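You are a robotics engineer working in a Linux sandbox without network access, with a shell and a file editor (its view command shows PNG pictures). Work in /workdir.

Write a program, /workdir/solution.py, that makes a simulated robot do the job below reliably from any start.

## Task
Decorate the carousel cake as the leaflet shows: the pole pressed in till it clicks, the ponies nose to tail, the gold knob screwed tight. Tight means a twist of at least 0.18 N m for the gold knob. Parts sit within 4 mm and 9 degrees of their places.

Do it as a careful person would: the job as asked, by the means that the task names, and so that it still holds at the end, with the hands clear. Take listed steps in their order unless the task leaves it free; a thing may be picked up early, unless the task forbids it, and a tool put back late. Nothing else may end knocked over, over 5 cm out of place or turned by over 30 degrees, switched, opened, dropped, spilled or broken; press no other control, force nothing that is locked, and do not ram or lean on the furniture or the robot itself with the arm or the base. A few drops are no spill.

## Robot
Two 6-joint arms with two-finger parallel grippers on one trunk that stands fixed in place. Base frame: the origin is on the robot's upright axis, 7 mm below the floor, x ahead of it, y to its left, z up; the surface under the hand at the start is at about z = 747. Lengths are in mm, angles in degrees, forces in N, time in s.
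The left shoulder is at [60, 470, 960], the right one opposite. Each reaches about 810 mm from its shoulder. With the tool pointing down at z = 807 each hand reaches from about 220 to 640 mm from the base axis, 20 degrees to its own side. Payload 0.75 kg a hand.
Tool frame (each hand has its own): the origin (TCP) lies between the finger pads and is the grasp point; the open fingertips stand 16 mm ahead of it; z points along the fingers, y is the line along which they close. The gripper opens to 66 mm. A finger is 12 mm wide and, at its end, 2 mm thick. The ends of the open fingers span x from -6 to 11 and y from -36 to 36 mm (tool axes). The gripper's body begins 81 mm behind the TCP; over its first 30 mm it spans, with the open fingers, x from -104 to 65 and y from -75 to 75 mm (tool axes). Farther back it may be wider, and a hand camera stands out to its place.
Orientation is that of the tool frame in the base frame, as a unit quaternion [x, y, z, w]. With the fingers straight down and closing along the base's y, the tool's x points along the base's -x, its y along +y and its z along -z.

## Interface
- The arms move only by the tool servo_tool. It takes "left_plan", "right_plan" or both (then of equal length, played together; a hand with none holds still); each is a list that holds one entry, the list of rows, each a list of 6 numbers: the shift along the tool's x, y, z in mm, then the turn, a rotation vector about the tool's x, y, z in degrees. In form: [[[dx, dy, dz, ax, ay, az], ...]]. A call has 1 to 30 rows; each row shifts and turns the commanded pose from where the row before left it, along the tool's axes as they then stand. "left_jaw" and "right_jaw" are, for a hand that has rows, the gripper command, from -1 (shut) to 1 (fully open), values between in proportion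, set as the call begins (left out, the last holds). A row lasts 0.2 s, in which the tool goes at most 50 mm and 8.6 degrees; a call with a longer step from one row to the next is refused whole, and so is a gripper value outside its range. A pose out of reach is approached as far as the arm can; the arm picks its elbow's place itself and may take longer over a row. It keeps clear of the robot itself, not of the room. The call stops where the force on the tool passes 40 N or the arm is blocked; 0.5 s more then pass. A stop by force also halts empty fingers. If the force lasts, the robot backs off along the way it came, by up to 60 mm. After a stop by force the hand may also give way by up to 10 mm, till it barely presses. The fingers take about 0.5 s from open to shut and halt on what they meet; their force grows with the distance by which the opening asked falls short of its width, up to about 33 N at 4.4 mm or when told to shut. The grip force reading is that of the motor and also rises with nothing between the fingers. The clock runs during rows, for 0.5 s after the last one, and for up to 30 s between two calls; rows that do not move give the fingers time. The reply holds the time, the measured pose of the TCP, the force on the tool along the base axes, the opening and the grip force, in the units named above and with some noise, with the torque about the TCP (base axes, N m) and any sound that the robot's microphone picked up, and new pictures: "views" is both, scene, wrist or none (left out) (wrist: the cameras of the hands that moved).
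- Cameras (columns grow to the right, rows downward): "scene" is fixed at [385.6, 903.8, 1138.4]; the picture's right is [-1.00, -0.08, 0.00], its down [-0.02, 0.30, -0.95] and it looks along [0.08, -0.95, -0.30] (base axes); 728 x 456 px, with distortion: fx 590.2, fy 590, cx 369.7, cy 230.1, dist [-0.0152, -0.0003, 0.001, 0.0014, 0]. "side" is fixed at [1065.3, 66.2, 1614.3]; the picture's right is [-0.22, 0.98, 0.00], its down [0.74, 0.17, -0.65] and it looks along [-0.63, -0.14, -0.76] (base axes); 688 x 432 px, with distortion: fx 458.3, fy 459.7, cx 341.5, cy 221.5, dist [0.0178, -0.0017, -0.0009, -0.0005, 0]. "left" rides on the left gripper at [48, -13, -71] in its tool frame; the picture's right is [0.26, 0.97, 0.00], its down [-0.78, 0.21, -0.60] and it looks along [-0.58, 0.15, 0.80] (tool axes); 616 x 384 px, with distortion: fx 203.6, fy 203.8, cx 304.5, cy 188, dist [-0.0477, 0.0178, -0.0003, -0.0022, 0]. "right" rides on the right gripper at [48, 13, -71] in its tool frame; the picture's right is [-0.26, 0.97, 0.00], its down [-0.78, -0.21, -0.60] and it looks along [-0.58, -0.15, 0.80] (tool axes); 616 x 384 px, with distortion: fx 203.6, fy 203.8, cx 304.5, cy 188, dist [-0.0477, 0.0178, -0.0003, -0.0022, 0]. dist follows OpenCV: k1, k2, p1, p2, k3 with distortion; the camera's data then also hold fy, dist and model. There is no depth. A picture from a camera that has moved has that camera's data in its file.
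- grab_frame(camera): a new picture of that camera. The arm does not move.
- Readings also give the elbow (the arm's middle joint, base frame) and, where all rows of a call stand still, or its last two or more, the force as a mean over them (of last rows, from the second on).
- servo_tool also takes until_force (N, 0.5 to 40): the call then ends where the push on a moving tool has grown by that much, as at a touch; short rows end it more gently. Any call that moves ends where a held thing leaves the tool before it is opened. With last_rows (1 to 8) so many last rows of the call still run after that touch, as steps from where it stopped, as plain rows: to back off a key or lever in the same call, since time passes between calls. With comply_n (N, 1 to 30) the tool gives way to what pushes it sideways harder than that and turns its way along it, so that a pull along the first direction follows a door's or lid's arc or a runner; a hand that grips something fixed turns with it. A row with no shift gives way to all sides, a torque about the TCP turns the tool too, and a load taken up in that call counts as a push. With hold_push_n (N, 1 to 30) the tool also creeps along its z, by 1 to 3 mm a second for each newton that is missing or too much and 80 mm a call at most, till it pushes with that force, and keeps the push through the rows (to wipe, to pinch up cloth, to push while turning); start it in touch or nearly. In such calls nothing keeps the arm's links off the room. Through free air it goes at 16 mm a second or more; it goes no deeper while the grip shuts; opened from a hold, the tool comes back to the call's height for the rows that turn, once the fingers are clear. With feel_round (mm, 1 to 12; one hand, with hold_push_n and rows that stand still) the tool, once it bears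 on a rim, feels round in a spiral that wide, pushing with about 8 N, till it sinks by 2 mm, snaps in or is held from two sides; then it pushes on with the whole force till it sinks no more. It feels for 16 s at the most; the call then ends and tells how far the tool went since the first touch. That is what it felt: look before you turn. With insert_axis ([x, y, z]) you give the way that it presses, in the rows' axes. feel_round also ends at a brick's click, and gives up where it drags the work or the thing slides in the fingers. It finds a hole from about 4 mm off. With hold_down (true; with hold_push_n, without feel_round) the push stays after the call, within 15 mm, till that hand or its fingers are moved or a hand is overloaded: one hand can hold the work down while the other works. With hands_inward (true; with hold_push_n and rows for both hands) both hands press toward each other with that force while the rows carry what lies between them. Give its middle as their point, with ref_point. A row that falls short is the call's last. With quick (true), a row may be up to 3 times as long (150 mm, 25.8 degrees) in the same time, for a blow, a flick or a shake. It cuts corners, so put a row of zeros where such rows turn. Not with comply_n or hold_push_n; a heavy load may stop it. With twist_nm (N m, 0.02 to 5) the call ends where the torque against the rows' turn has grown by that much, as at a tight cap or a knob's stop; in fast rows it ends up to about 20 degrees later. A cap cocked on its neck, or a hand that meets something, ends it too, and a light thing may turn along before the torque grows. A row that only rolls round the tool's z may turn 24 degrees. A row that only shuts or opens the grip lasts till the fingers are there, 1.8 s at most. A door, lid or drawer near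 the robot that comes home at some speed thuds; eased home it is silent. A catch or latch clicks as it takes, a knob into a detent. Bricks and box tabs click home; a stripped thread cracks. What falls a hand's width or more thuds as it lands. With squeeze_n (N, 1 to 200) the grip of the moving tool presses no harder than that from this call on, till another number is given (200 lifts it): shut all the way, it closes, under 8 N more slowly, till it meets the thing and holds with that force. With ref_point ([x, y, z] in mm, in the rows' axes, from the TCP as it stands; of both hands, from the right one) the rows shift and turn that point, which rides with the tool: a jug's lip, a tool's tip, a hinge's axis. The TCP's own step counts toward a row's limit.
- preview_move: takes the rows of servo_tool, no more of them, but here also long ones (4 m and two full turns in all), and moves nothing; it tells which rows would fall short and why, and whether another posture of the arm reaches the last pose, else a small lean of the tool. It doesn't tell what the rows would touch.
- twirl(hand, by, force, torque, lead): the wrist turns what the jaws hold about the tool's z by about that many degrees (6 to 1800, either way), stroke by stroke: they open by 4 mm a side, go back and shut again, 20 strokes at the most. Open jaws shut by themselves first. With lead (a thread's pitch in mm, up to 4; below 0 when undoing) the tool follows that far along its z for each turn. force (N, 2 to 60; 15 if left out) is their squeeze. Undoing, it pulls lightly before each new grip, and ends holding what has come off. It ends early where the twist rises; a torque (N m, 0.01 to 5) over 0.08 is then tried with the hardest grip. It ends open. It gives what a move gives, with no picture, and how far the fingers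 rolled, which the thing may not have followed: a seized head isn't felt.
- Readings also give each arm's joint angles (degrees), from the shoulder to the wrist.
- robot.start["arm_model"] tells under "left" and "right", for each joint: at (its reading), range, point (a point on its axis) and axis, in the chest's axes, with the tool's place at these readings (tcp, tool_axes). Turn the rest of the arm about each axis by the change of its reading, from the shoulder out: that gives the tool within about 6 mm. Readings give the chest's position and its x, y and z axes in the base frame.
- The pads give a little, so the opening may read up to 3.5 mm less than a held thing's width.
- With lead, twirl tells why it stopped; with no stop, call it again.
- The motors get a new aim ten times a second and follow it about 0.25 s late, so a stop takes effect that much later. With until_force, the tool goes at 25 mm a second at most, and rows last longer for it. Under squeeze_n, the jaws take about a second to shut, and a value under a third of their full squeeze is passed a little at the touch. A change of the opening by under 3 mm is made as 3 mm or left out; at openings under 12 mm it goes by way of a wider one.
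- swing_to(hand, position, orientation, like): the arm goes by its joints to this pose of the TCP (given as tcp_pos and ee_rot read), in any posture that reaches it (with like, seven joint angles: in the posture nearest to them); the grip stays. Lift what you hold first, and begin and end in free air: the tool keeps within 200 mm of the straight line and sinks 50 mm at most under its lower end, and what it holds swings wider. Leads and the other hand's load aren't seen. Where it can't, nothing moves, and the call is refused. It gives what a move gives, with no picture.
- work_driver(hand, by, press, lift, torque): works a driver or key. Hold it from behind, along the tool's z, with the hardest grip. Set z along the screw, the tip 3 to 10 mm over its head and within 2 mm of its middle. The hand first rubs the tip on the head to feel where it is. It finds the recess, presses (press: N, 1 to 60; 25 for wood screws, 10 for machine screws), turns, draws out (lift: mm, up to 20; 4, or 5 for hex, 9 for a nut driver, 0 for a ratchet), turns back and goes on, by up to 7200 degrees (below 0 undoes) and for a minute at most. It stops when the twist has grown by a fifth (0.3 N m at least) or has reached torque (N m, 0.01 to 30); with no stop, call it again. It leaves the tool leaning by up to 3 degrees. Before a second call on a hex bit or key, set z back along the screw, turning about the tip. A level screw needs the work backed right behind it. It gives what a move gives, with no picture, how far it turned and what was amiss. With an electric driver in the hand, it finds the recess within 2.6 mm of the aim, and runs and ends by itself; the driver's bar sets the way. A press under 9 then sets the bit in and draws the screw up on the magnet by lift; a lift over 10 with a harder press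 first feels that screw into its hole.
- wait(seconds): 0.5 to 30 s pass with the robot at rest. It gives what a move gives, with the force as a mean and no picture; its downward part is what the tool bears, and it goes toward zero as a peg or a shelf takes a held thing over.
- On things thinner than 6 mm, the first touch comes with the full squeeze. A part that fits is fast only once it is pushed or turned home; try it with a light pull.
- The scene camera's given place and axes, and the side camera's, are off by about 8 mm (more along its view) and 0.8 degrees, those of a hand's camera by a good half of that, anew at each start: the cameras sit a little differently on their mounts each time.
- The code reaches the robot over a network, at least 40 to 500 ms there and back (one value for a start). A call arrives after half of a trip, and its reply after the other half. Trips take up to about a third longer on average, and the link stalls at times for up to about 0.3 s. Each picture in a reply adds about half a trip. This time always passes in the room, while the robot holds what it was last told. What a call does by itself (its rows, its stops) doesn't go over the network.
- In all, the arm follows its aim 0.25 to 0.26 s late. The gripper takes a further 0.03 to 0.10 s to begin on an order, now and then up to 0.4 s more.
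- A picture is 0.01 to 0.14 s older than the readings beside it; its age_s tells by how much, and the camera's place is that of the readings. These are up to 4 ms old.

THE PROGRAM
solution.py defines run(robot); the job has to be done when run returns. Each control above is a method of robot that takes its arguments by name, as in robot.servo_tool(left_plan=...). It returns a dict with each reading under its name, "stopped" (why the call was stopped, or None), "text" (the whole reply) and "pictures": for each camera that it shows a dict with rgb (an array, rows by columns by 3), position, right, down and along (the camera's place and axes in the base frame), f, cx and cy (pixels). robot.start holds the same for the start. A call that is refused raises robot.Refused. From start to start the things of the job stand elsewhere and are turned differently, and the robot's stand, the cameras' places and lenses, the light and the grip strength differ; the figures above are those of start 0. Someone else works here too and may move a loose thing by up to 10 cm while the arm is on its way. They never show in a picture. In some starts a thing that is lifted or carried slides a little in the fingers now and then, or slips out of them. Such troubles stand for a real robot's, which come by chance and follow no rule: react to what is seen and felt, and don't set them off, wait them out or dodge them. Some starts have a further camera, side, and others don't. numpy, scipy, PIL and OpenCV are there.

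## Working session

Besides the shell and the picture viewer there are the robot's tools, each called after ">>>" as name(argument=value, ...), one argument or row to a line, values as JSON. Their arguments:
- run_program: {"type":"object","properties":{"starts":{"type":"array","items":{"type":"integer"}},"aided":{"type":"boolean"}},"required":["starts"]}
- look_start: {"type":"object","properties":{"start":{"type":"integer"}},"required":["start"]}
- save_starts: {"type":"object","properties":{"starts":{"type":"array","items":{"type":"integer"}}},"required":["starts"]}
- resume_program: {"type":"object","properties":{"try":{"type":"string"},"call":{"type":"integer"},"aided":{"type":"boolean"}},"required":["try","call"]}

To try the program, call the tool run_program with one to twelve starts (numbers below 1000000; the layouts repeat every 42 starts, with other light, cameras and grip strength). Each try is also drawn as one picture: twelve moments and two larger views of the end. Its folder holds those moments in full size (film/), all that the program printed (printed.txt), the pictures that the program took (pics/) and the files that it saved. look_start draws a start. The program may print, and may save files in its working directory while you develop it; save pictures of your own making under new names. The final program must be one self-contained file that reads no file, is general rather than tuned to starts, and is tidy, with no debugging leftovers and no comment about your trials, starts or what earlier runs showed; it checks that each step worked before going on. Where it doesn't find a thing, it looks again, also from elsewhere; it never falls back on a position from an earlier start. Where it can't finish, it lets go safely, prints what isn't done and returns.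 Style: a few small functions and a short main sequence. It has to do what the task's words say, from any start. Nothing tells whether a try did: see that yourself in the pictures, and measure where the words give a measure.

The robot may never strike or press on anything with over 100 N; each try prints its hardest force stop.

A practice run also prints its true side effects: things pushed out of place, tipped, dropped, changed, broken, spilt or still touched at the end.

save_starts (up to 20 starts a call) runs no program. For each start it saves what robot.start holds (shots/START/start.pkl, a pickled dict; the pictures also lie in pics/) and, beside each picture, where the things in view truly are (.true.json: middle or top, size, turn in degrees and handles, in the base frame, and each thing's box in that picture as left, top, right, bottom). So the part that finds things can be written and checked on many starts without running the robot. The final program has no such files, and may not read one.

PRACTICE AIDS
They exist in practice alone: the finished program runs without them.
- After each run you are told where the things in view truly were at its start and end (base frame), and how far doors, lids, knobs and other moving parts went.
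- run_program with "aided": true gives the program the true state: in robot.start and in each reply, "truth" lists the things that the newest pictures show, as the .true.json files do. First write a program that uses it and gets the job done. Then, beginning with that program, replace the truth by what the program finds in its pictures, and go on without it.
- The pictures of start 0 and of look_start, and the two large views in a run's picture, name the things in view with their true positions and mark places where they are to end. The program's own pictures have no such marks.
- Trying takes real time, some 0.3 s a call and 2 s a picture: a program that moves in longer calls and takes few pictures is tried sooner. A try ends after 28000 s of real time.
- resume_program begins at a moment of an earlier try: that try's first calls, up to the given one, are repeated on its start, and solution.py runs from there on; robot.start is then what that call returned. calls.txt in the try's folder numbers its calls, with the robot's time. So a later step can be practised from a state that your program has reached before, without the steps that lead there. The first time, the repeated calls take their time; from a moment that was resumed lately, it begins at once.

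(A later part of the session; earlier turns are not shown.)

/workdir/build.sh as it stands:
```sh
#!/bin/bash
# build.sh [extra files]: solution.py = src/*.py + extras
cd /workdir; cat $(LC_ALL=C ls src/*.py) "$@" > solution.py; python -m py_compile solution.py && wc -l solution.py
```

View /workdir/tmp/a.png

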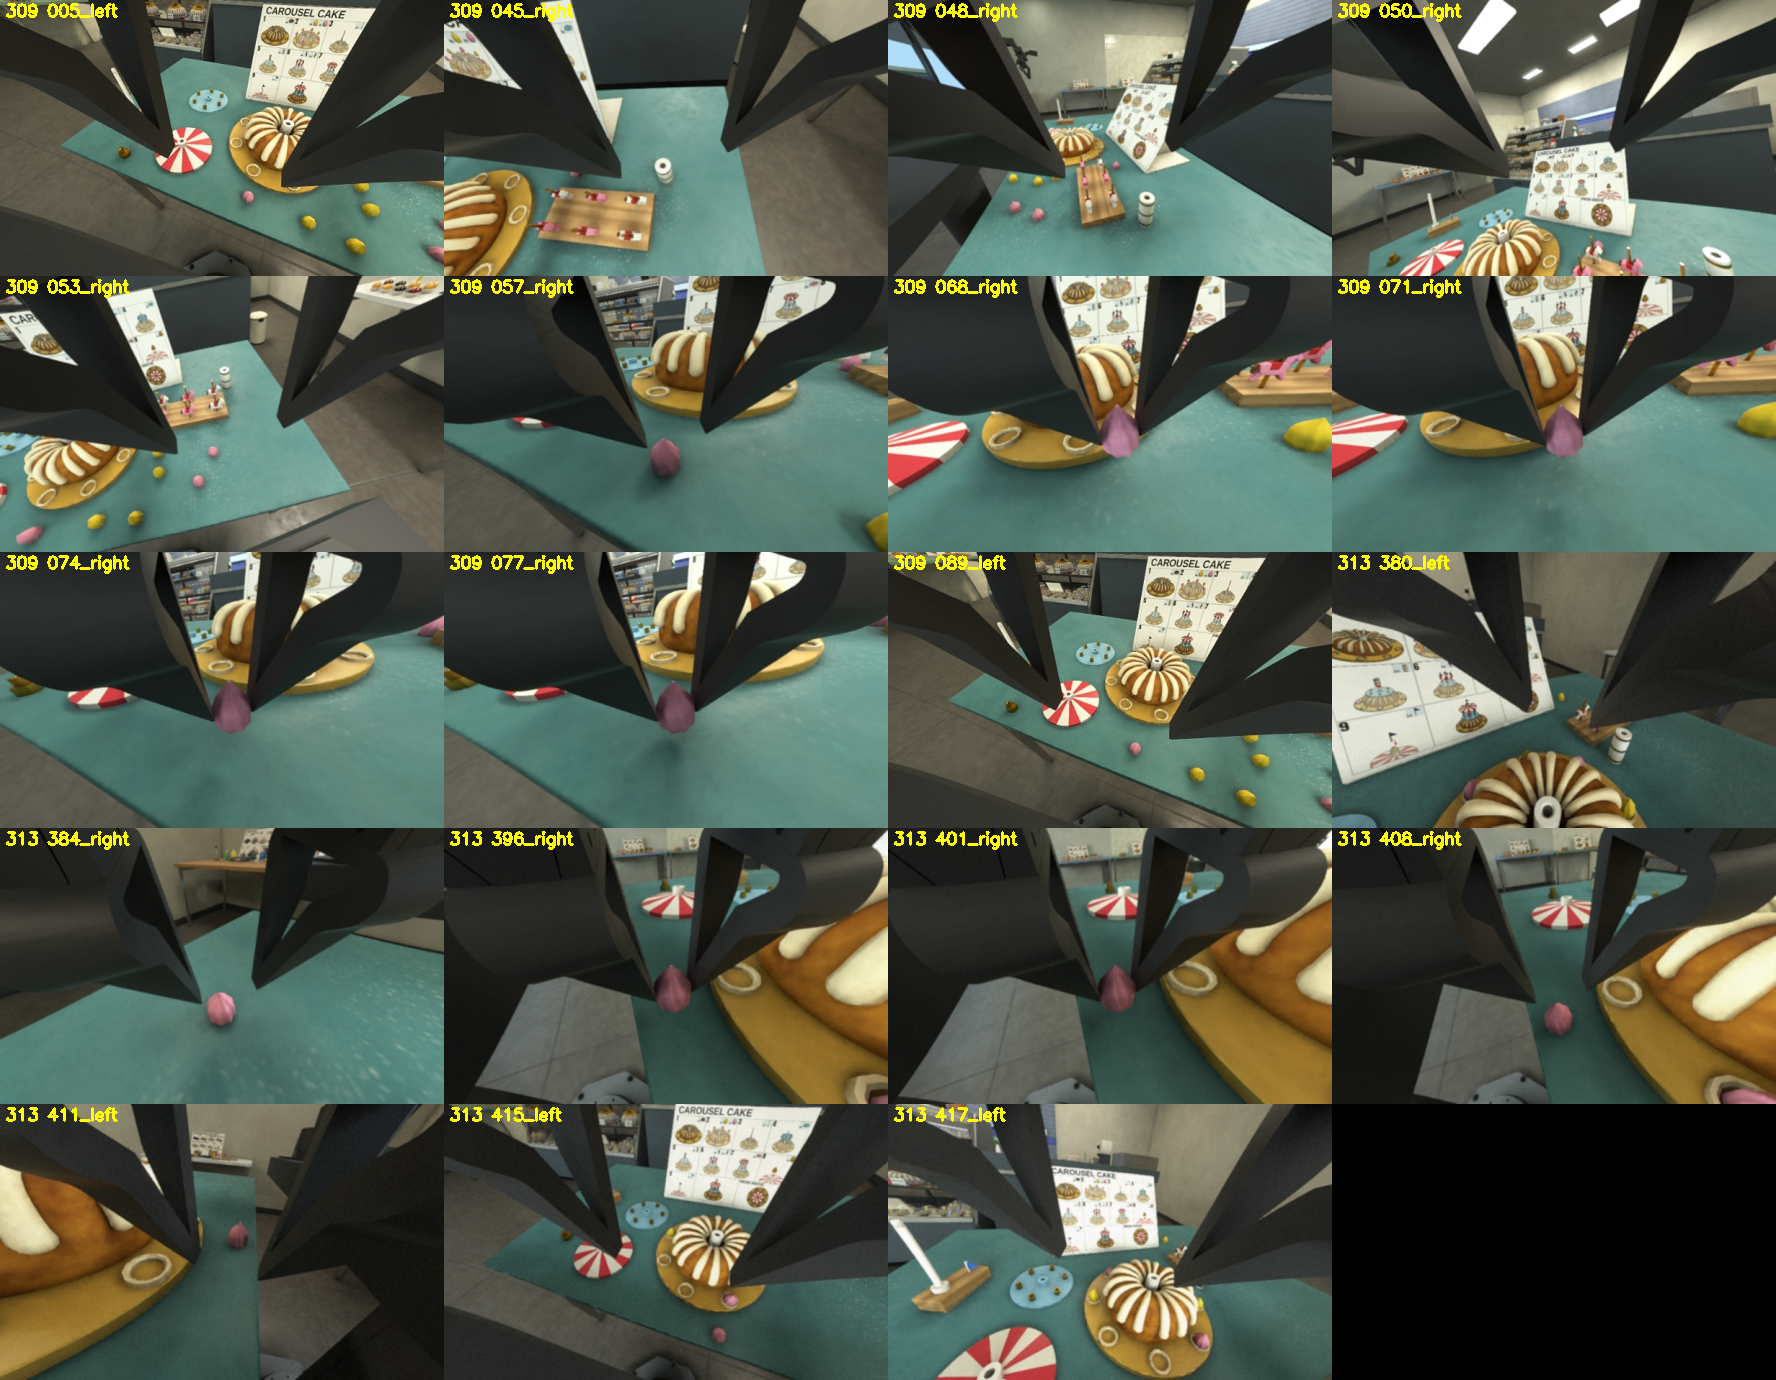

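```bash
cd /workdir && cp solution.py final_085.py && cp -r src tmp/src_085 && ./build.sh dev/hook.py && cat dev/hook.py | head -120
```

```text
1904 solution.py


import pickle,time,os,sys
np.set_printoptions(precision=2,suppress=True,linewidth=200)
LOG=open('log.txt','w',buffering=1);T0=time.time();CALLS=[0];PANELS=[]
KINDS={k.name:k for k in list(globals().values()) if isinstance(k,Kind)}
_SW=swivel;_RUN=run;SEEN=[];TRUE=[[]];DY=[0]
def truth(p,d):
    for x in TRUE[0]:
        if norm(np.array(x['centre'])[:2]-p[:2])<d: log('    TRUTH',x['name'],np.array(x['centre']),x['yaw'],x['tilt'])
def log(*a): print('[%d]'%CALLS[0],*a,file=LOG)
class Proxy:
    def __init__(s,robot): s.r=robot;s.start=robot.start;s.Refused=robot.Refused
    def __getattr__(s,name):
        def call(**kw):
            r=getattr(s.r,name)(**kw);CALLS[0]+=1
            extra={k:v for k,v in r.items() if k not in s.start and 'mean force' not in k and 'allow a turn' not in k and k not in('taken','truth','stops so far')}
            if extra or r['stopped']: log('REPLY',name,extra,r['stopped'])
            if r.get('truth'):
                TRUE[0]=r['truth'];y=[int(x['yaw']) for x in r['truth'] if 'deck' in x['name'] and 830<x['centre'][2]<872]
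                if y and abs(wrap(y[0]-DY[0]))>2: log('DECK truly',y[0]);DY[0]=y[0]
            return r
        return call
def save_state(scene,**more):
    T=scene.things;ix=lambda t:None if t is None else T.index(t)
    pickle.dump(dict(calls=CALLS[0],table=scene.table,things=[(t.kind.name,t.pose,ix(t.base)) for t in T],done=[t.done for t in T],height=[t.height for t in T],more=more,extra={k:v for k,v in vars(scene).items() if k not in('arms','things','table','views','ground')},arms=[(a.faults,a.tips,a.command,a.mount,ix(a.held),a.grip) for a in scene.arms]),open(f'state_{CALLS[0]}.pkl','wb'));log('STATE saved','%.0fs'%(time.time()-T0))
def load_state(robot,f):
    D=pickle.load(open(f,'rb'));st=dict(robot.r.wait(seconds=.5));st['pictures']=pickle.load(open('/workdir/shots/0/start.pkl','rb'))['pictures'];robot.start=st
    scene=Scene([Arm(robot,'left',1),Arm(robot,'right',-1)]);scene.table=D['table'];CALLS[0]=D['calls']+1;vars(scene).update(D['extra'])
    T=scene.things=[Thing(KINDS[n],p) for n,p,_ in D['things']]
    for t,(_,_,b) in zip(T,D['things']): t.base=None if b is None else T[b]
    for a,x in zip(scene.arms,D['arms']): a.faults,a.tips,a.command,a.mount,h,a.grip=x;a.command=a.command+a.reading*(a.command[2]<10);a.held=None if h is None else T[h]
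    for t,d in zip(T,D.get('done',[])): t.done=d
    for t,d in zip(T,D.get('height',[t.place[2] for t in T])): t.height=d
    scene.ground=T[0];return scene
def overlay(view,body,others,table,label,size=300):
    s,p=body;o=Outline(view,s,p,others,table);px=view.project(apply(p,s.points));px=np.clip(px,0,view.rgb.shape[1::-1])
    c=(px.min(0)+px.max(0))/2;half=np.ptp(px,axis=0).max()/2+14;k=size/2/half
    im=cv2.warpAffine(view.rgb[...,::-1],np.array([[-k,0,size/2+k*c[0]],[0,-k,size/2+k*c[1]]]),(size,size),flags=cv2.INTER_CUBIC)
    if len(o.points):
        off,cl,_=o.measure(p,2)
        for a,ok in zip(o.pixels(p),(cl>.15)&(abs(off)<1.3)): cv2.circle(im,tuple(((size/2-k*(a-c))*4).round().astype(int)),3,(0,255,0) if ok else (255,0,255),-1,cv2.LINE_AA,2)
    cv2.putText(im,label,(3,14),0,.45,(0,0,0),3);cv2.putText(im,label,(3,14),0,.45,(0,255,255));return im
def _locate(self,thing,views,spread,frame=None):
    before=thing.pose;others=self.bodies(thing);snap=[(t.kind.name,t.pose) for t in self.things];SEEN.clear();ok=_L(self,thing,views,spread,frame);pose,seen=thing.pose if ok else LAST[0][0],max(SEEN)
    log('  locate',thing.kind.name,len(views),'seen %.2f'%seen,'' if ok else 'FAILED','d',(pose-before)[:3,3],'dtilt %.1f'%tilt_of(inv(before)@pose),'at',pose[:3,3],'tilt %.1f yaw %.1f'%(tilt_of(pose),yaw_of(pose)))
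    os.makedirs('fit',exist_ok=True);n=f'fit/{CALLS[0]:04d}_{len(os.listdir("fit")):04d}'
    for k,v in enumerate(views[:2]*(len(views)<4)): cv2.imwrite(f'{n}_{k}.jpg',overlay(v,(thing.kind.shape,pose),others,self.table,'%d %s %.2f'%(CALLS[0],thing.kind.name,seen)))
    pickle.dump((snap,self.things.index(thing),[getattr(v,'n',None) for v in views],spread,frame,self.table),open(n+'.pkl','wb'))
    return ok
_L=Scene.locate;Scene.locate=_locate;LAST=[0];_F=fit_shape
def fit_shape(*a): LAST[0]=_F(*a);SEEN.append(LAST[0][1]);return LAST[0]
_K=Scene.look
def _look(self,arm):
    v=_K(self,arm);v.n=CALLS[0];os.makedirs('view',exist_ok=True);o=self.other(arm)
    cv2.imwrite(f'view/{v.n:04d}.png',v.rgb[::-1,::-1,::-1]);pickle.dump((v.focus,v.centre,v.lens,v.pose,[p for _,p in v.blockers],arm.opening,o.opening,o.side),open(f'view/{v.n:04d}.pkl','wb'));return v
Scene.look=_look

def wrap_fn(name,after):
    f=globals()[name]
    def g(*a,**k):
        r=f(*a,**k);after(r,*a,**k);return r
    g.__name__=name;globals()[name]=g
wrap_fn('best_moves',lambda r,S,t,st,g:log('PLAN',t.kind.name,len(st),'cost %.1f'%r[0],r[1][0].name,'lean %.0f h %.0f'%(180-tilt_of(r[1][1]),apply(r[1][1],PAD)[2]),'from',t.place.round(),'to',r[1][2].kind.name,r[1][3][:3,3].round(),'turn %.0f'%yaw_of(inv(t.pose)@r[1][3])))
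wrap_fn('bring',lambda r,S,t,b,s,*a,**k:(log('DONE',t.kind.name,to_row(inv(b.pose@s)@t.pose)),save_state(S)))
wrap_fn('slide_cake',lambda r,S,*a:(log('CAKE at',S[CAKE].place),save_state(S)))
wrap_fn('grasp',lambda r,a,t:log('  grasp opening',a.opening))
wrap_fn('move',lambda r,S,a,t,g,b,p,f:log('  moved',t.kind.name,to_row(inv(p)@t.pose)))
def _settle(self,goal,tol,point=(0,0,0)):
    c=CALLS[0];IN[0]=1;_S(self,goal,tol,point);IN[0]=0;log('  settle',tol,'calls',CALLS[0]-c,'err',apply(self.tool,point)-apply(goal,point))
_S=Arm.settle;Arm.settle=_settle;IN=[0]
def _glide(self,goal,*a,**k):
    _G(self,goal,*a,**k);p=self.grip[:3,3] if self.held else PAD
    if not IN[0]: log('  glide',k,'err',apply(self.tool,p)-apply(goal,p),'F',self.reply[self.name+'_force'],'open',self.opening)
_G=Arm.glide;Arm.glide=_glide
def _try(self,thing,*a):
    SEEN.clear();r=_BF(self,thing,*a)
    if SEEN: log('FOUND' if thing.lost else '  follow',thing.kind.name,np.sort(SEEN)[::-1][:2],*(('none',) if r is None else (r[:3,3],'tilt %.1f yaw %.1f'%(tilt_of(r),yaw_of(r)))))
    return r
_BF=Scene.best_fit;Scene.best_fit=_try
def _trouble(self,msg): log('TROUBLE',msg);Exception.__init__(self,msg)
Trouble.__init__=_trouble
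wrap_fn('find_parts',lambda r,S:save_state(S))
wrap_fn('look_round',lambda r,S:save_state(S))
wrap_fn('screw_knob',lambda r,S:save_state(S));wrap_fn('tighten_knob',lambda r,S:save_state(S))
wrap_fn('follow_deck',lambda r,S,v:log('  deck yaw %.1f'%yaw_of(S[DECK].pose)))
wrap_fn('longest_stroke',lambda r,*a:log('STROKE',r[0].name,'lean %.0f'%(180-tilt_of(r[1])),r[2]))
wrap_fn('turn_knob',lambda r,S,*a:log('  stroke',a[0].__name__,r))
def pony_errors():
    g=lambda n:[t for t in TRUE[0] if n in t['name']];E={}
    for d in g('deck'):
        for t in g('pony'):
            r=np.subtract(t['centre'],d['centre']);a=atan2(r[1],r[0]);k=a-wrap(a-d['yaw'],60);E[round((k-d['yaw'])/60)%6]='%.0f'%wrap(t['yaw']-k-90)
    return ','.join(E.get(k,'.') for k in range(6))
wrap_fn('canopy_turn',lambda r,S,a:log('  canopy turned %.1f'%r,pony_errors()))
def swivel(arm,pose,angle,*a,**o):
    p=arm.tool@arm.grip;_SW(arm,pose,angle,*a,**o);log('  swivel %.0f of %.0f'%(yaw_of(inv(p)@arm.tool@arm.grip),angle),'T',arm.reply[arm.name+'_wrist_torque'][2],arm.opening)
def run(robot):
    import resource
    try: _RUN(Proxy(robot))
    finally: pickle.dump(TRUE[0],open('truth_end.pkl','wb'));log('END %.0fs cpu %.0f mem %d'%(time.time()-T0,time.process_time(),resource.getrusage(0).ru_maxrss/1000))
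```

>>> run_program(
  starts=[420,422,423,424,425,426,428,429,430,432,433,434],
  aided=false,
)

```text
start 420: the program ran to its end; ended at 2097 s after 1271 calls; force stops 0; side effects: none; picture: runs/086_start420/film.png
truly, at the start (base frame, mm): carousel ring cake middle [463.0, 13.0, 786.0], turned -93.0 degrees; carousel deck middle [539.0, 260.0, 749.0], turned -80.0 degrees; carousel barrel middle [664.0, -274.0, 777.0], turned -166.0 degrees; white sugar pony middle [557.0, -197.0, 786.0], turned -98.0 degrees; pink sugar pony middle [490.0, -266.0, 786.0], turned -98.0 degrees; white sugar pony middle [534.0, -351.0, 786.0], turned -98.0 degrees; pink sugar pony middle [545.0, -274.0, 786.0], turned -98.0 degrees; white sugar pony middle [479.0, -343.0, 786.0], turned -98.0 degrees; pink sugar pony middle [502.0, -189.0, 786.0], turned -98.0 degrees; striped canopy middle [344.0, 285.0, 759.0], turned -89.0 degrees; blue flag middle [564.0, 381.0, 772.0], turned -89.0 degrees; pink meringue middle [281.0, 134.0, 755.0], turned 30.0 degrees; yellow meringue middle [293.0, -310.0, 755.0], turned 137.0 degrees; pink meringue middle [275.0, -403.0, 755.0], turned -35.0 degrees; yellow meringue middle [417.0, -240.0, 755.0], turned -134.0 degrees; pink meringue middle [381.0, -177.0, 755.0], turned -171.0 degrees
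truly, at the end (base frame, mm): carousel ring cake middle [432.0, 9.0, 786.0], turned -93.0 degrees; carousel deck middle [433.0, 10.0, 851.0], turned -44.0 degrees; carousel barrel middle [433.0, 10.0, 895.0], turned -155.0 degrees; white sugar pony middle [425.0, -41.0, 887.0], turned -12.0 degrees; pink sugar pony middle [444.0, 66.0, 887.0], turned 167.0 degrees; white sugar pony middle [397.0, 44.0, 887.0], turned -131.0 degrees; pink sugar pony middle [380.0, -10.0, 887.0], turned -75.0 degrees; white sugar pony middle [486.0, 30.0, 887.0], turned 107.0 degrees; pink sugar pony middle [477.0, -26.0, 887.0], turned 40.0 degrees; striped canopy middle [433.0, 9.0, 949.0], turned 118.0 degrees; blue flag middle [431.0, -5.0, 1006.0], turned -95.0 degrees; pink meringue middle [316.0, -31.0, 767.0], turned 178.0 degrees; yellow meringue middle [543.0, -44.0, 767.0], turned 139.0 degrees; pink meringue middle [471.0, -106.0, 767.0], turned -25.0 degrees; yellow meringue middle [378.0, -101.0, 767.0], turned -40.0 degrees; pink meringue middle [549.0, 50.0, 767.0], turned 132.0 degrees
Looking again: the pink meringue is not where it should be.
The cake is decorated.

start 422: the program ran to its end; ended at 1685 s after 1003 calls; force stops 0; side effects: none; picture: runs/086_start422/film.png
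truly, at the start (base frame, mm): carousel ring cake middle [473.0, -195.0, 780.0], turned -96.0 degrees; carousel deck middle [583.0, 57.0, 744.0], turned -83.0 degrees; carousel barrel middle [594.0, -609.0, 771.0], turned -31.0 degrees; white sugar pony middle [520.0, -404.0, 780.0], turned -92.0 degrees; pink sugar pony middle [461.0, -480.0, 780.0], turned -92.0 degrees; white sugar pony middle [514.0, -560.0, 780.0], turned -92.0 degrees; pink sugar pony middle [517.0, -482.0, 780.0], turned -92.0 degrees; white sugar pony middle [459.0, -558.0, 780.0], turned -92.0 degrees; pink sugar pony middle [464.0, -402.0, 780.0], turned -92.0 degrees; striped canopy middle [380.0, 114.0, 753.0], turned -81.0 degrees; blue flag middle [579.0, 192.0, 767.0], turned -113.0 degrees; pink meringue middle [294.0, -380.0, 750.0], turned -116.0 degrees; yellow meringue middle [288.0, -90.0, 750.0], turned 157.0 degrees; pink meringue middle [436.0, -684.0, 750.0], turned -103.0 degrees; yellow meringue middle [346.0, -402.0, 750.0], turned 100.0 degrees; pink meringue middle [490.0, -687.0, 750.0], turned 95.0 degrees
truly, at the end (base frame, mm): carousel ring cake middle [457.0, -162.0, 780.0], turned -96.0 degrees; carousel deck middle [457.0, -163.0, 846.0], turned -165.0 degrees; carousel barrel middle [457.0, -163.0, 889.0], turned -23.0 degrees; white sugar pony middle [448.0, -219.0, 881.0], turned -18.0 degrees; pink sugar pony middle [472.0, -105.0, 881.0], turned 162.0 degrees; white sugar pony middle [418.0, -126.0, 881.0], turned -134.0 degrees; pink sugar pony middle [409.0, -181.0, 881.0], turned -74.0 degrees; white sugar pony middle [514.0, -146.0, 881.0], turned 105.0 degrees; pink sugar pony middle [501.0, -199.0, 881.0], turned 41.0 degrees; striped canopy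 middle [457.0, -162.0, 943.0], turned -155.0 degrees; blue flag middle [456.0, -177.0, 1000.0], turned -96.0 degrees; pink meringue middle [339.0, -197.0, 762.0], turned 104.0 degrees; yellow meringue middle [397.0, -270.0, 762.0], turned 62.0 degrees; pink meringue middle [491.0, -280.0, 762.0], turned -106.0 degrees; yellow meringue middle [564.0, -222.0, 762.0], turned -10.0 degrees; pink meringue middle [422.0, -45.0, 762.0], turned 9.0 degrees
The cake is decorated.

start 423: the program ran to its end; ended at 2271 s after 1243 calls; force stops 0; side effects: none; picture: runs/086_start423/film.png
truly, at the start (base frame, mm): carousel ring cake middle [458.0, 52.0, 778.0], turned -87.0 degrees; carousel deck middle [520.0, 306.0, 742.0], turned -73.0 degrees; carousel barrel middle [697.0, -395.0, 769.0], turned -84.0 degrees; white sugar pony middle [582.0, -147.0, 778.0], turned -94.0 degrees; pink sugar pony middle [521.0, -221.0, 778.0], turned -94.0 degrees; white sugar pony middle [571.0, -302.0, 778.0], turned -94.0 degrees; pink sugar pony middle [576.0, -224.0, 778.0], turned -94.0 degrees; white sugar pony middle [516.0, -299.0, 778.0], turned -94.0 degrees; pink sugar pony middle [526.0, -143.0, 778.0], turned -94.0 degrees; striped canopy middle [325.0, 296.0, 751.0], turned -86.0 degrees; blue flag middle [402.0, 449.0, 765.0], turned -68.0 degrees; pink meringue middle [443.0, -385.0, 748.0], turned 180.0 degrees; yellow meringue middle [441.0, -169.0, 748.0], turned -134.0 degrees; pink meringue middle [283.0, -387.0, 748.0], turned 44.0 degrees; yellow meringue middle [258.0, -30.0, 748.0], turned 52.0 degrees; pink meringue middle [414.0, -284.0, 748.0], turned 89.0 degrees
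truly, at the end (base frame, mm): carousel ring cake middle [431.0, 33.0, 778.0], turned -88.0 degrees; carousel deck middle [431.0, 33.0, 844.0], turned -28.0 degrees; carousel barrel middle [431.0, 32.0, 887.0], turned -47.0 degrees; white sugar pony middle [437.0, -19.0, 879.0], turned 0.0 degrees; pink sugar pony middle [425.0, 89.0, 879.0], turned -176.0 degrees; white sugar pony middle [379.0, 55.0, 879.0], turned -119.0 degrees; pink sugar pony middle [386.0, -1.0, 879.0], turned -59.0 degrees; white sugar pony middle [472.0, 64.0, 879.0], turned 126.0 degrees; pink sugar pony middle [483.0, 10.0, 879.0], turned 63.0 degrees; striped canopy middle [431.0, 32.0, 941.0], turned 138.0 degrees; blue flag middle [432.0, 18.0, 999.0], turned -88.0 degrees; pink meringue middle [381.0, 144.0, 760.0], turned 151.0 degrees; yellow meringue middle [546.0, -12.0, 760.0], turned -104.0 degrees; pink meringue middle [481.0, -80.0, 760.0], turned 38.0 degrees; yellow meringue middle [387.0, -82.0, 760.0], turned -43.0 degrees; pink meringue middle [544.0, 83.0, 760.0], turned -56.0 degrees
The cake is decorated.

start 424: the program ran to its end; ended at 2624 s after 1354 calls; force stops 0; side effects: none; picture: runs/086_start424/film.png
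truly, at the start (base frame, mm): carousel ring cake middle [466.0, -148.0, 789.0], turned -94.0 degrees; carousel deck middle [583.0, 98.0, 752.0], turned -12.0 degrees; carousel barrel middle [406.0, -403.0, 780.0], turned 40.0 degrees; white sugar pony middle [556.0, -353.0, 789.0], turned -92.0 degrees; pink sugar pony middle [498.0, -429.0, 789.0], turned -92.0 degrees; white sugar pony middle [552.0, -509.0, 789.0], turned -92.0 degrees; pink sugar pony middle [554.0, -431.0, 789.0], turned -92.0 degrees; white sugar pony middle [496.0, -507.0, 789.0], turned -92.0 degrees; pink sugar pony middle [500.0, -351.0, 789.0], turned -92.0 degrees; striped canopy middle [335.0, 140.0, 762.0], turned -92.0 degrees; blue flag middle [636.0, 237.0, 775.0], turned -109.0 degrees; pink meringue middle [286.0, -633.0, 758.0], turned 7.0 degrees; yellow meringue middle [436.0, -486.0, 758.0], turned 43.0 degrees; pink meringue middle [718.0, -505.0, 758.0], turned 154.0 degrees; yellow meringue middle [384.0, -478.0, 758.0], turned -172.0 degrees; pink meringue middle [343.0, -320.0, 758.0], turned -71.0 degrees
truly, at the end (base frame, mm): carousel ring cake middle [440.0, -123.0, 789.0], turned -94.0 degrees; carousel deck middle [440.0, -123.0, 854.0], turned -100.0 degrees; carousel barrel middle [440.0, -122.0, 898.0], turned 43.0 degrees; white sugar pony middle [436.0, -175.0, 889.0], turned -9.0 degrees; pink sugar pony middle [444.0, -72.0, 889.0], turned 170.0 degrees; white sugar pony middle [394.0, -91.0, 889.0], turned -128.0 degrees; pink sugar pony middle [389.0, -147.0, 889.0], turned -69.0 degrees; white sugar pony middle [487.0, -101.0, 889.0], turned 109.0 degrees; pink sugar pony middle [487.0, -156.0, 889.0], turned 46.0 degrees; striped canopy middle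 [440.0, -122.0, 952.0], turned -52.0 degrees; blue flag middle [646.0, 236.0, 775.0], turned -61.0 degrees; pink meringue middle [557.0, -84.0, 770.0], turned 126.0 degrees; yellow meringue middle [495.0, -13.0, 770.0], turned 141.0 degrees; pink meringue middle [401.0, -6.0, 770.0], turned 120.0 degrees; yellow meringue middle [384.0, -232.0, 770.0], turned 161.0 degrees; pink meringue middle [323.0, -161.0, 770.0], turned 18.0 degrees
Looking again: the flag is not where it should be.
Looking again: the flag is not where it should be.
Looking again: the fingers missed the flag.
Looking again: the flag is not where it should be.
Looking again: the flag is not where it should be.
Looking again: the flag is not where it should be.
Looking again: the flag is not where it should be.
Looking again: the flag is not where it should be.
Looking again: the flag is not where it should be.
Looking again: the flag is not where it should be.
Stopped: the flag is not in its place. Not done: set flag, fill rings

start 425: the program ran to its end; ended at 1763 s after 1069 calls; force stops 0; side effects: none; picture: runs/086_start425/film.png
truly, at the start (base frame, mm): carousel ring cake middle [474.0, -122.0, 790.0], turned -96.0 degrees; carousel deck middle [523.0, 171.0, 753.0], turned -93.0 degrees; carousel barrel middle [290.0, -318.0, 781.0], turned -167.0 degrees; white sugar pony middle [531.0, -323.0, 790.0], turned -93.0 degrees; pink sugar pony middle [471.0, -398.0, 790.0], turned -93.0 degrees; white sugar pony middle [523.0, -479.0, 790.0], turned -93.0 degrees; pink sugar pony middle [527.0, -401.0, 790.0], turned -93.0 degrees; white sugar pony middle [467.0, -476.0, 790.0], turned -93.0 degrees; pink sugar pony middle [475.0, -320.0, 790.0],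 turned -93.0 degrees; striped canopy middle [332.0, 145.0, 763.0], turned -93.0 degrees; blue flag middle [500.0, 310.0, 776.0], turned -70.0 degrees; pink meringue middle [249.0, -437.0, 759.0], turned -131.0 degrees; yellow meringue middle [279.0, -15.0, 759.0], turned -163.0 degrees; pink meringue middle [689.0, -334.0, 759.0], turned -149.0 degrees; yellow meringue middle [369.0, -372.0, 759.0], turned -27.0 degrees; pink meringue middle [624.0, -529.0, 759.0], turned 88.0 degrees
truly, at the end (base frame, mm): carousel ring cake middle [443.0, -105.0, 790.0], turned -98.0 degrees; carousel deck middle [442.0, -105.0, 855.0], turned 126.0 degrees; carousel barrel middle [442.0, -105.0, 899.0], turned -79.0 degrees; white sugar pony middle [426.0, -154.0, 890.0], turned -23.0 degrees; pink sugar pony middle [465.0, -51.0, 891.0], turned 152.0 degrees; white sugar pony middle [405.0, -62.0, 890.0], turned -144.0 degrees; pink sugar pony middle [391.0, -115.0, 890.0], turned -81.0 degrees; white sugar pony middle [498.0, -94.0, 890.0], turned 98.0 degrees; pink sugar pony middle [479.0, -147.0, 890.0], turned 35.0 degrees; striped canopy middle [443.0, -104.0, 953.0], turned 112.0 degrees; blue flag middle [441.0, -120.0, 1010.0], turned -96.0 degrees; pink meringue middle [324.0, -136.0, 771.0], turned 124.0 degrees; yellow meringue middle [381.0, -211.0, 771.0], turned 173.0 degrees; pink meringue middle [474.0, -223.0, 771.0], turned -61.0 degrees; yellow meringue middle [549.0, -166.0, 771.0], turned -142.0 degrees; pink meringue middle [411.0, 12.0, 771.0], turned -29.0 degrees
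Looking again: the flag is not where it should be.
The cake is decorated.

start 426: the program ran to its end; ended at 2183 s after 1241 calls; force stops 0; side effects: none; picture: runs/086_start426/film.png
truly, at the start (base frame, mm): carousel ring cake middle [492.0, -25.0, 785.0], turned -90.0 degrees; carousel deck middle [644.0, 229.0, 749.0], turned -85.0 degrees; carousel barrel middle [643.0, -501.0, 776.0], turned 147.0 degrees; white sugar pony middle [580.0, -254.0, 785.0], turned -93.0 degrees; pink sugar pony middle [520.0, -329.0, 785.0], turned -93.0 degrees; white sugar pony middle [572.0, -410.0, 785.0], turned -93.0 degrees; pink sugar pony middle [576.0, -332.0, 785.0], turned -93.0 degrees; white sugar pony middle [517.0, -407.0, 785.0], turned -93.0 degrees; pink sugar pony middle [524.0, -251.0, 785.0], turned -93.0 degrees; striped canopy middle [365.0, 235.0, 759.0], turned -85.0 degrees; blue flag middle [533.0, 377.0, 772.0], turned -74.0 degrees; pink meringue middle [459.0, -467.0, 755.0], turned -60.0 degrees; yellow meringue middle [363.0, -285.0, 755.0], turned -7.0 degrees; pink meringue middle [365.0, -367.0, 755.0], turned 174.0 degrees; yellow meringue middle [310.0, -213.0, 755.0], turned 48.0 degrees; pink meringue middle [451.0, -412.0, 755.0], turned 126.0 degrees
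truly, at the end (base frame, mm): carousel ring cake middle [456.0, -14.0, 785.0], turned -90.0 degrees; carousel deck middle [456.0, -14.0, 851.0], turned -87.0 degrees; carousel barrel middle [456.0, -14.0, 895.0], turned 175.0 degrees; white sugar pony middle [463.0, -70.0, 886.0], turned 1.0 degrees; pink sugar pony middle [453.0, 35.0, 886.0], turned -177.0 degrees; white sugar pony middle [412.0, 8.0, 886.0], turned -114.0 degrees; pink sugar pony middle [415.0, -46.0, 886.0], turned -59.0 degrees; white sugar pony middle [501.0, 21.0, 886.0], turned 118.0 degrees; pink sugar pony middle [504.0, -33.0, 886.0], turned 64.0 degrees; striped canopy middle [456.0, -13.0, 948.0], turned 126.0 degrees; blue flag middle [455.0, -29.0, 1006.0], turned -90.0 degrees; pink meringue middle [408.0, 100.0, 767.0], turned -173.0 degrees; yellow meringue middle [503.0, 100.0, 767.0], turned 143.0 degrees; pink meringue middle [569.0, 34.0, 767.0], turned -124.0 degrees; yellow meringue middle [408.0, -127.0, 767.0], turned -52.0 degrees; pink meringue middle [503.0, -127.0, 767.0], turned -15.0 degrees
The cake is decorated.

start 428: the program ran to its end; ended at 1896 s after 1135 calls; force stops 0; side effects: none; picture: runs/086_start428/film.png
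truly, at the start (base frame, mm): carousel ring cake middle [491.0, -77.0, 786.0], turned -85.0 degrees; carousel deck middle [546.0, 200.0, 750.0], turned -80.0 degrees; carousel barrel middle [726.0, -258.0, 777.0], turned 128.0 degrees; white sugar pony middle [607.0, -297.0, 786.0], turned -83.0 degrees; pink sugar pony middle [561.0, -381.0, 786.0], turned -83.0 degrees; white sugar pony middle [626.0, -451.0, 786.0], turned -83.0 degrees; pink sugar pony middle [616.0, -374.0, 786.0], turned -83.0 degrees; white sugar pony middle [570.0, -458.0, 786.0], turned -83.0 degrees; pink sugar pony middle [552.0, -303.0, 786.0], turned -83.0 degrees; striped canopy middle [337.0, 185.0, 759.0], turned -87.0 degrees; blue flag middle [587.0, 341.0, 773.0], turned -66.0 degrees; pink meringue middle [472.0, -570.0, 756.0], turned 94.0 degrees; yellow meringue middle [411.0, -279.0, 756.0], turned 137.0 degrees; pink meringue middle [313.0, -28.0, 756.0], turned 97.0 degrees; yellow meringue middle [738.0, -338.0, 756.0], turned -120.0 degrees; pink meringue middle [372.0, -552.0, 756.0], turned -110.0 degrees
truly, at the end (base frame, mm): carousel ring cake middle [462.0, -57.0, 786.0], turned -87.0 degrees; carousel deck middle [463.0, -57.0, 852.0], turned -152.0 degrees; carousel barrel middle [463.0, -57.0, 895.0], turned 106.0 degrees; white sugar pony middle [466.0, -109.0, 887.0], turned -2.0 degrees; pink sugar pony middle [464.0, -8.0, 887.0], turned 176.0 degrees; white sugar pony middle [416.0, -34.0, 887.0], turned -122.0 degrees; pink sugar pony middle [415.0, -88.0, 887.0], turned -63.0 degrees; white sugar pony middle [512.0, -27.0, 887.0], turned 117.0 degrees; pink sugar pony middle [509.0, -80.0, 887.0], turned 59.0 degrees; striped canopy middle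 [463.0, -57.0, 949.0], turned -8.0 degrees; blue flag middle [464.0, -72.0, 1006.0], turned -85.0 degrees; pink meringue middle [410.0, 52.0, 768.0], turned -22.0 degrees; yellow meringue middle [421.0, -173.0, 768.0], turned 68.0 degrees; pink meringue middle [352.0, -110.0, 768.0], turned 55.0 degrees; yellow meringue middle [503.0, 59.0, 768.0], turned 63.0 degrees; pink meringue middle [515.0, -168.0, 768.0], turned 130.0 degrees
The cake is decorated.

start 429: the program ran to its end; ended at 1987 s after 1159 calls; force stops 0; side effects: none; picture: runs/086_start429/film.png
truly, at the start (base frame, mm): carousel ring cake middle [464.0, -115.0, 794.0], turned -97.0 degrees; carousel deck middle [623.0, 124.0, 758.0], turned -103.0 degrees; carousel barrel middle [403.0, -316.0, 785.0], turned -7.0 degrees; white sugar pony middle [558.0, -347.0, 794.0], turned -93.0 degrees; pink sugar pony middle [498.0, -422.0, 794.0], turned -93.0 degrees; white sugar pony middle [550.0, -503.0, 794.0], turned -93.0 degrees; pink sugar pony middle [554.0, -425.0, 794.0], turned -93.0 degrees; white sugar pony middle [494.0, -500.0, 794.0], turned -93.0 degrees; pink sugar pony middle [502.0, -344.0, 794.0], turned -93.0 degrees; striped canopy middle [444.0, 149.0, 767.0], turned -100.0 degrees; blue flag middle [531.0, 282.0, 781.0], turned -117.0 degrees; pink meringue middle [393.0, -359.0, 764.0], turned 179.0 degrees; yellow meringue middle [306.0, -311.0, 764.0], turned -4.0 degrees; pink meringue middle [255.0, -323.0, 764.0], turned 31.0 degrees; yellow meringue middle [261.0, -76.0, 764.0], turned -93.0 degrees; pink meringue middle [425.0, -475.0, 764.0], turned -77.0 degrees
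truly, at the end (base frame, mm): carousel ring cake middle [439.0, -94.0, 794.0], turned -97.0 degrees; carousel deck middle [439.0, -95.0, 860.0], turned -161.0 degrees; carousel barrel middle [439.0, -94.0, 903.0], turned -9.0 degrees; white sugar pony middle [433.0, -151.0, 895.0], turned -13.0 degrees; pink sugar pony middle [444.0, -43.0, 895.0], turned 170.0 degrees; white sugar pony middle [393.0, -61.0, 895.0], turned -129.0 degrees; pink sugar pony middle [392.0, -116.0, 895.0], turned -70.0 degrees; white sugar pony middle [490.0, -72.0, 895.0], turned 110.0 degrees; pink sugar pony middle [485.0, -128.0, 895.0], turned 49.0 degrees; striped canopy middle [438.0, -94.0, 957.0], turned -100.0 degrees; blue flag middle [437.0, -109.0, 1015.0], turned -99.0 degrees; pink meringue middle [558.0, -62.0, 776.0], turned -60.0 degrees; yellow meringue middle [545.0, -155.0, 776.0], turned -163.0 degrees; pink meringue middle [321.0, -127.0, 776.0], turned -90.0 degrees; yellow meringue middle [377.0, -200.0, 776.0], turned -140.0 degrees; pink meringue middle [470.0, -213.0, 776.0], turned -42.0 degrees
Looking again: the barrel does not go into its place.
Looking again: the barrel does not go into its place.
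The cake is decorated.

start 430: the program ran to its end; ended at 1778 s after 1079 calls; force stops 0; side effects: none; picture: runs/086_start430/film.png
truly, at the start (base frame, mm): carousel ring cake middle [488.0, -115.0, 778.0], turned -91.0 degrees; carousel deck middle [573.0, 129.0, 741.0], turned -83.0 degrees; carousel barrel middle [547.0, -573.0, 769.0], turned 26.0 degrees; white sugar pony middle [561.0, -325.0, 778.0], turned -89.0 degrees; pink sugar pony middle [507.0, -404.0, 778.0], turned -89.0 degrees; white sugar pony middle [565.0, -481.0, 778.0], turned -89.0 degrees; pink sugar pony middle [563.0, -403.0, 778.0], turned -89.0 degrees; white sugar pony middle [509.0, -482.0, 778.0], turned -89.0 degrees; pink sugar pony middle [505.0, -326.0, 778.0], turned -89.0 degrees; striped canopy middle [360.0, 173.0, 751.0], turned -82.0 degrees; blue flag middle [669.0, 274.0, 764.0], turned -86.0 degrees; pink meringue middle [359.0, -337.0, 747.0], turned 86.0 degrees; yellow meringue middle [324.0, -391.0, 747.0], turned -77.0 degrees; pink meringue middle [624.0, -413.0, 747.0], turned -58.0 degrees; yellow meringue middle [297.0, -527.0, 747.0], turned -161.0 degrees; pink meringue middle [405.0, -581.0, 747.0], turned 163.0 degrees
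truly, at the end (base frame, mm): carousel ring cake middle [457.0, -90.0, 778.0], turned -91.0 degrees; carousel deck middle [457.0, -90.0, 843.0], turned -142.0 degrees; carousel barrel middle [457.0, -90.0, 887.0], turned 47.0 degrees; white sugar pony middle [470.0, -145.0, 878.0], turned 8.0 degrees; pink sugar pony middle [449.0, -31.0, 878.0], turned -171.0 degrees; white sugar pony middle [411.0, -67.0, 879.0], turned -111.0 degrees; pink sugar pony middle [414.0, -127.0, 878.0], turned -53.0 degrees; white sugar pony middle [499.0, -51.0, 878.0], turned 127.0 degrees; pink sugar pony middle [512.0, -108.0, 878.0], turned 65.0 degrees; striped canopy middle [457.0, -90.0, 941.0], turned 140.0 degrees; blue flag middle [457.0, -105.0, 998.0], turned -90.0 degrees; pink meringue middle [343.0, -134.0, 759.0], turned 171.0 degrees; yellow meringue middle [569.0, -140.0, 759.0], turned -77.0 degrees; pink meringue middle [413.0, 23.0, 759.0], turned 137.0 degrees; yellow meringue middle [346.0, -40.0, 759.0], turned -64.0 degrees; pink meringue middle [500.0, -204.0, 759.0], turned 40.0 degrees
Looking again: the pink meringue is not where it should be.
The cake is decorated.

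start 432: the program ran to its end; ended at 2039 s after 1242 calls; force stops 0; side effects: none; picture: runs/086_start432/film.png
truly, at the start (base frame, mm): carousel ring cake middle [487.0, 26.0, 794.0], turned -92.0 degrees; carousel deck middle [544.0, 300.0, 757.0], turned -90.0 degrees; carousel barrel middle [378.0, -286.0, 785.0], turned 63.0 degrees; white sugar pony middle [560.0, -172.0, 794.0], turned -91.0 degrees; pink sugar pony middle [502.0, -248.0, 794.0], turned -91.0 degrees; white sugar pony middle [556.0, -327.0, 794.0], turned -91.0 degrees; pink sugar pony middle [558.0, -250.0, 794.0], turned -91.0 degrees; white sugar pony middle [500.0, -326.0, 794.0], turned -91.0 degrees; pink sugar pony middle [504.0, -170.0, 794.0], turned -91.0 degrees; striped canopy middle [345.0, 307.0, 767.0], turned -88.0 degrees; blue flag middle [558.0, 444.0, 780.0], turned -83.0 degrees; pink meringue middle [337.0, -348.0, 763.0], turned -42.0 degrees; yellow meringue middle [492.0, -468.0, 763.0], turned 80.0 degrees; pink meringue middle [352.0, -148.0, 763.0], turned -83.0 degrees; yellow meringue middle [405.0, -147.0, 763.0], turned 92.0 degrees; pink meringue middle [275.0, -434.0, 763.0], turned -81.0 degrees
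truly, at the end (base frame, mm): carousel ring cake middle [453.0, 21.0, 794.0], turned -93.0 degrees; carousel deck middle [453.0, 21.0, 859.0], turned 144.0 degrees; carousel barrel middle [453.0, 21.0, 903.0], turned 170.0 degrees; white sugar pony middle [452.0, -30.0, 894.0], turned -6.0 degrees; pink sugar pony middle [459.0, 80.0, 894.0], turned 176.0 degrees; white sugar pony middle [413.0, 50.0, 894.0], turned -124.0 degrees; pink sugar pony middle [400.0, -3.0, 894.0], turned -66.0 degrees; white sugar pony middle [507.0, 46.0, 894.0], turned 111.0 degrees; pink sugar pony middle [502.0, -8.0, 894.0], turned 54.0 degrees; striped canopy middle [453.0, 21.0, 957.0], turned -47.0 degrees; blue flag middle [453.0, 7.0, 1014.0], turned -89.0 degrees; pink meringue middle [494.0, -95.0, 775.0], turned -76.0 degrees; yellow meringue middle [342.0, 73.0, 775.0], turned -5.0 degrees; pink meringue middle [337.0, -20.0, 775.0], turned 127.0 degrees; yellow meringue middle [564.0, -32.0, 775.0], turned 87.0 degrees; pink meringue middle [411.0, 137.0, 775.0], turned 155.0 degrees
The cake is decorated.

start 433: the program ran to its end; ended at 1642 s after 964 calls; force stops 0; side effects: none; picture: runs/086_start433/film.png
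truly, at the start (base frame, mm): carousel ring cake middle [437.0, -162.0, 787.0], turned 179.0 degrees; carousel deck middle [533.0, 91.0, 750.0], turned -100.0 degrees; carousel barrel middle [242.0, -639.0, 778.0], turned -21.0 degrees; white sugar pony middle [499.0, -385.0, 787.0], turned -95.0 degrees; pink sugar pony middle [437.0, -458.0, 787.0], turned -95.0 degrees; white sugar pony middle [487.0, -541.0, 787.0], turned -95.0 degrees; pink sugar pony middle [493.0, -463.0, 787.0], turned -95.0 degrees; white sugar pony middle [431.0, -536.0, 787.0], turned -95.0 degrees; pink sugar pony middle [444.0, -380.0, 787.0], turned -95.0 degrees; striped canopy middle [296.0, 87.0, 760.0], turned -89.0 degrees; blue flag middle [647.0, 204.0, 773.0], turned -92.0 degrees; pink meringue middle [266.0, -47.0, 756.0], turned 99.0 degrees; yellow meringue middle [271.0, -434.0, 756.0], turned 130.0 degrees; pink meringue middle [340.0, -562.0, 756.0], turned 17.0 degrees; yellow meringue middle [352.0, -433.0, 756.0], turned -128.0 degrees; pink meringue middle [366.0, -492.0, 756.0], turned -146.0 degrees
truly, at the end (base frame, mm): carousel ring cake middle [421.0, -130.0, 787.0], turned 178.0 degrees; carousel deck middle [421.0, -130.0, 852.0], turned -84.0 degrees; carousel barrel middle [422.0, -129.0, 896.0], turned 178.0 degrees; white sugar pony middle [431.0, -181.0, 887.0], turned 3.0 degrees; pink sugar pony middle [411.0, -79.0, 887.0], turned -178.0 degrees; white sugar pony middle [367.0, -110.0, 888.0], turned -117.0 degrees; pink sugar pony middle [378.0, -167.0, 887.0], turned -53.0 degrees; white sugar pony middle [460.0, -96.0, 887.0], turned 125.0 degrees; pink sugar pony middle [470.0, -146.0, 887.0], turned 65.0 degrees; striped canopy middle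 [421.0, -129.0, 950.0], turned -178.0 degrees; blue flag middle [421.0, -145.0, 1007.0], turned -91.0 degrees; pink meringue middle [306.0, -173.0, 768.0], turned -27.0 degrees; yellow meringue middle [371.0, -242.0, 768.0], turned 113.0 degrees; pink meringue middle [378.0, -16.0, 768.0], turned 82.0 degrees; yellow meringue middle [532.0, -181.0, 768.0], turned 127.0 degrees; pink meringue middle [537.0, -87.0, 768.0], turned -163.0 degrees
The cake is decorated.

start 434: the program ran to its end; ended at 1518 s after 854 calls; force stops 0; side effects: none; picture: runs/086_start434/film.png
truly, at the start (base frame, mm): carousel ring cake middle [520.0, 45.0, 791.0], turned -95.0 degrees; carousel deck middle [591.0, 300.0, 755.0], turned -82.0 degrees; carousel barrel middle [480.0, -411.0, 782.0], turned -46.0 degrees; white sugar pony middle [558.0, -161.0, 791.0], turned -96.0 degrees; pink sugar pony middle [494.0, -232.0, 791.0], turned -96.0 degrees; white sugar pony middle [541.0, -316.0, 791.0], turned -96.0 degrees; pink sugar pony middle [550.0, -238.0, 791.0], turned -96.0 degrees; white sugar pony middle [485.0, -310.0, 791.0], turned -96.0 degrees; pink sugar pony middle [503.0, -155.0, 791.0], turned -96.0 degrees; striped canopy middle [399.0, 343.0, 765.0], turned -87.0 degrees; blue flag middle [598.0, 430.0, 778.0], turned -116.0 degrees; pink meringue middle [340.0, -243.0, 761.0], turned -69.0 degrees; yellow meringue middle [623.0, -155.0, 761.0], turned 73.0 degrees; pink meringue middle [429.0, -130.0, 761.0], turned 0.0 degrees; yellow meringue middle [399.0, -219.0, 761.0], turned -42.0 degrees; pink meringue middle [350.0, -358.0, 761.0], turned -28.0 degrees
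truly, at the end (base frame, mm): carousel ring cake middle [483.0, 47.0, 791.0], turned -93.0 degrees; carousel deck middle [483.0, 47.0, 857.0], turned -123.0 degrees; carousel barrel middle [482.0, -415.0, 782.0], turned -52.0 degrees; white sugar pony middle [558.0, -161.0, 791.0], turned -96.0 degrees; pink sugar pony middle [494.0, -232.0, 791.0], turned -96.0 degrees; white sugar pony middle [541.0, -316.0, 791.0], turned -96.0 degrees; pink sugar pony middle [550.0, -238.0, 791.0], turned -96.0 degrees; white sugar pony middle [485.0, -310.0, 791.0], turned -96.0 degrees; pink sugar pony middle [503.0, -155.0, 791.0], turned -96.0 degrees; striped canopy middle [399.0, 343.0, 765.0], turned -87.0 degrees; blue flag middle [597.0, 430.0, 778.0], turned -116.0 degrees; pink meringue middle [524.0, -69.0, 773.0], turned -106.0 degrees; yellow meringue middle [372.0, 99.0, 773.0], turned 11.0 degrees; pink meringue middle [598.0, 89.0, 773.0], turned -69.0 degrees; yellow meringue middle [594.0, -7.0, 773.0], turned 125.0 degrees; pink meringue middle [442.0, 162.0, 773.0], turned -150.0 degrees
Looking again: the right arm is held back.
Looking again: the right arm is held back.
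Looking again: the right arm is held back.
Looking again: the right arm is held back.
Stopped: the barrel is not in its place. Not done: set barrel, set ponies, line up ponies, set canopy, screw knob, tighten knob, set flag, fill rings
```

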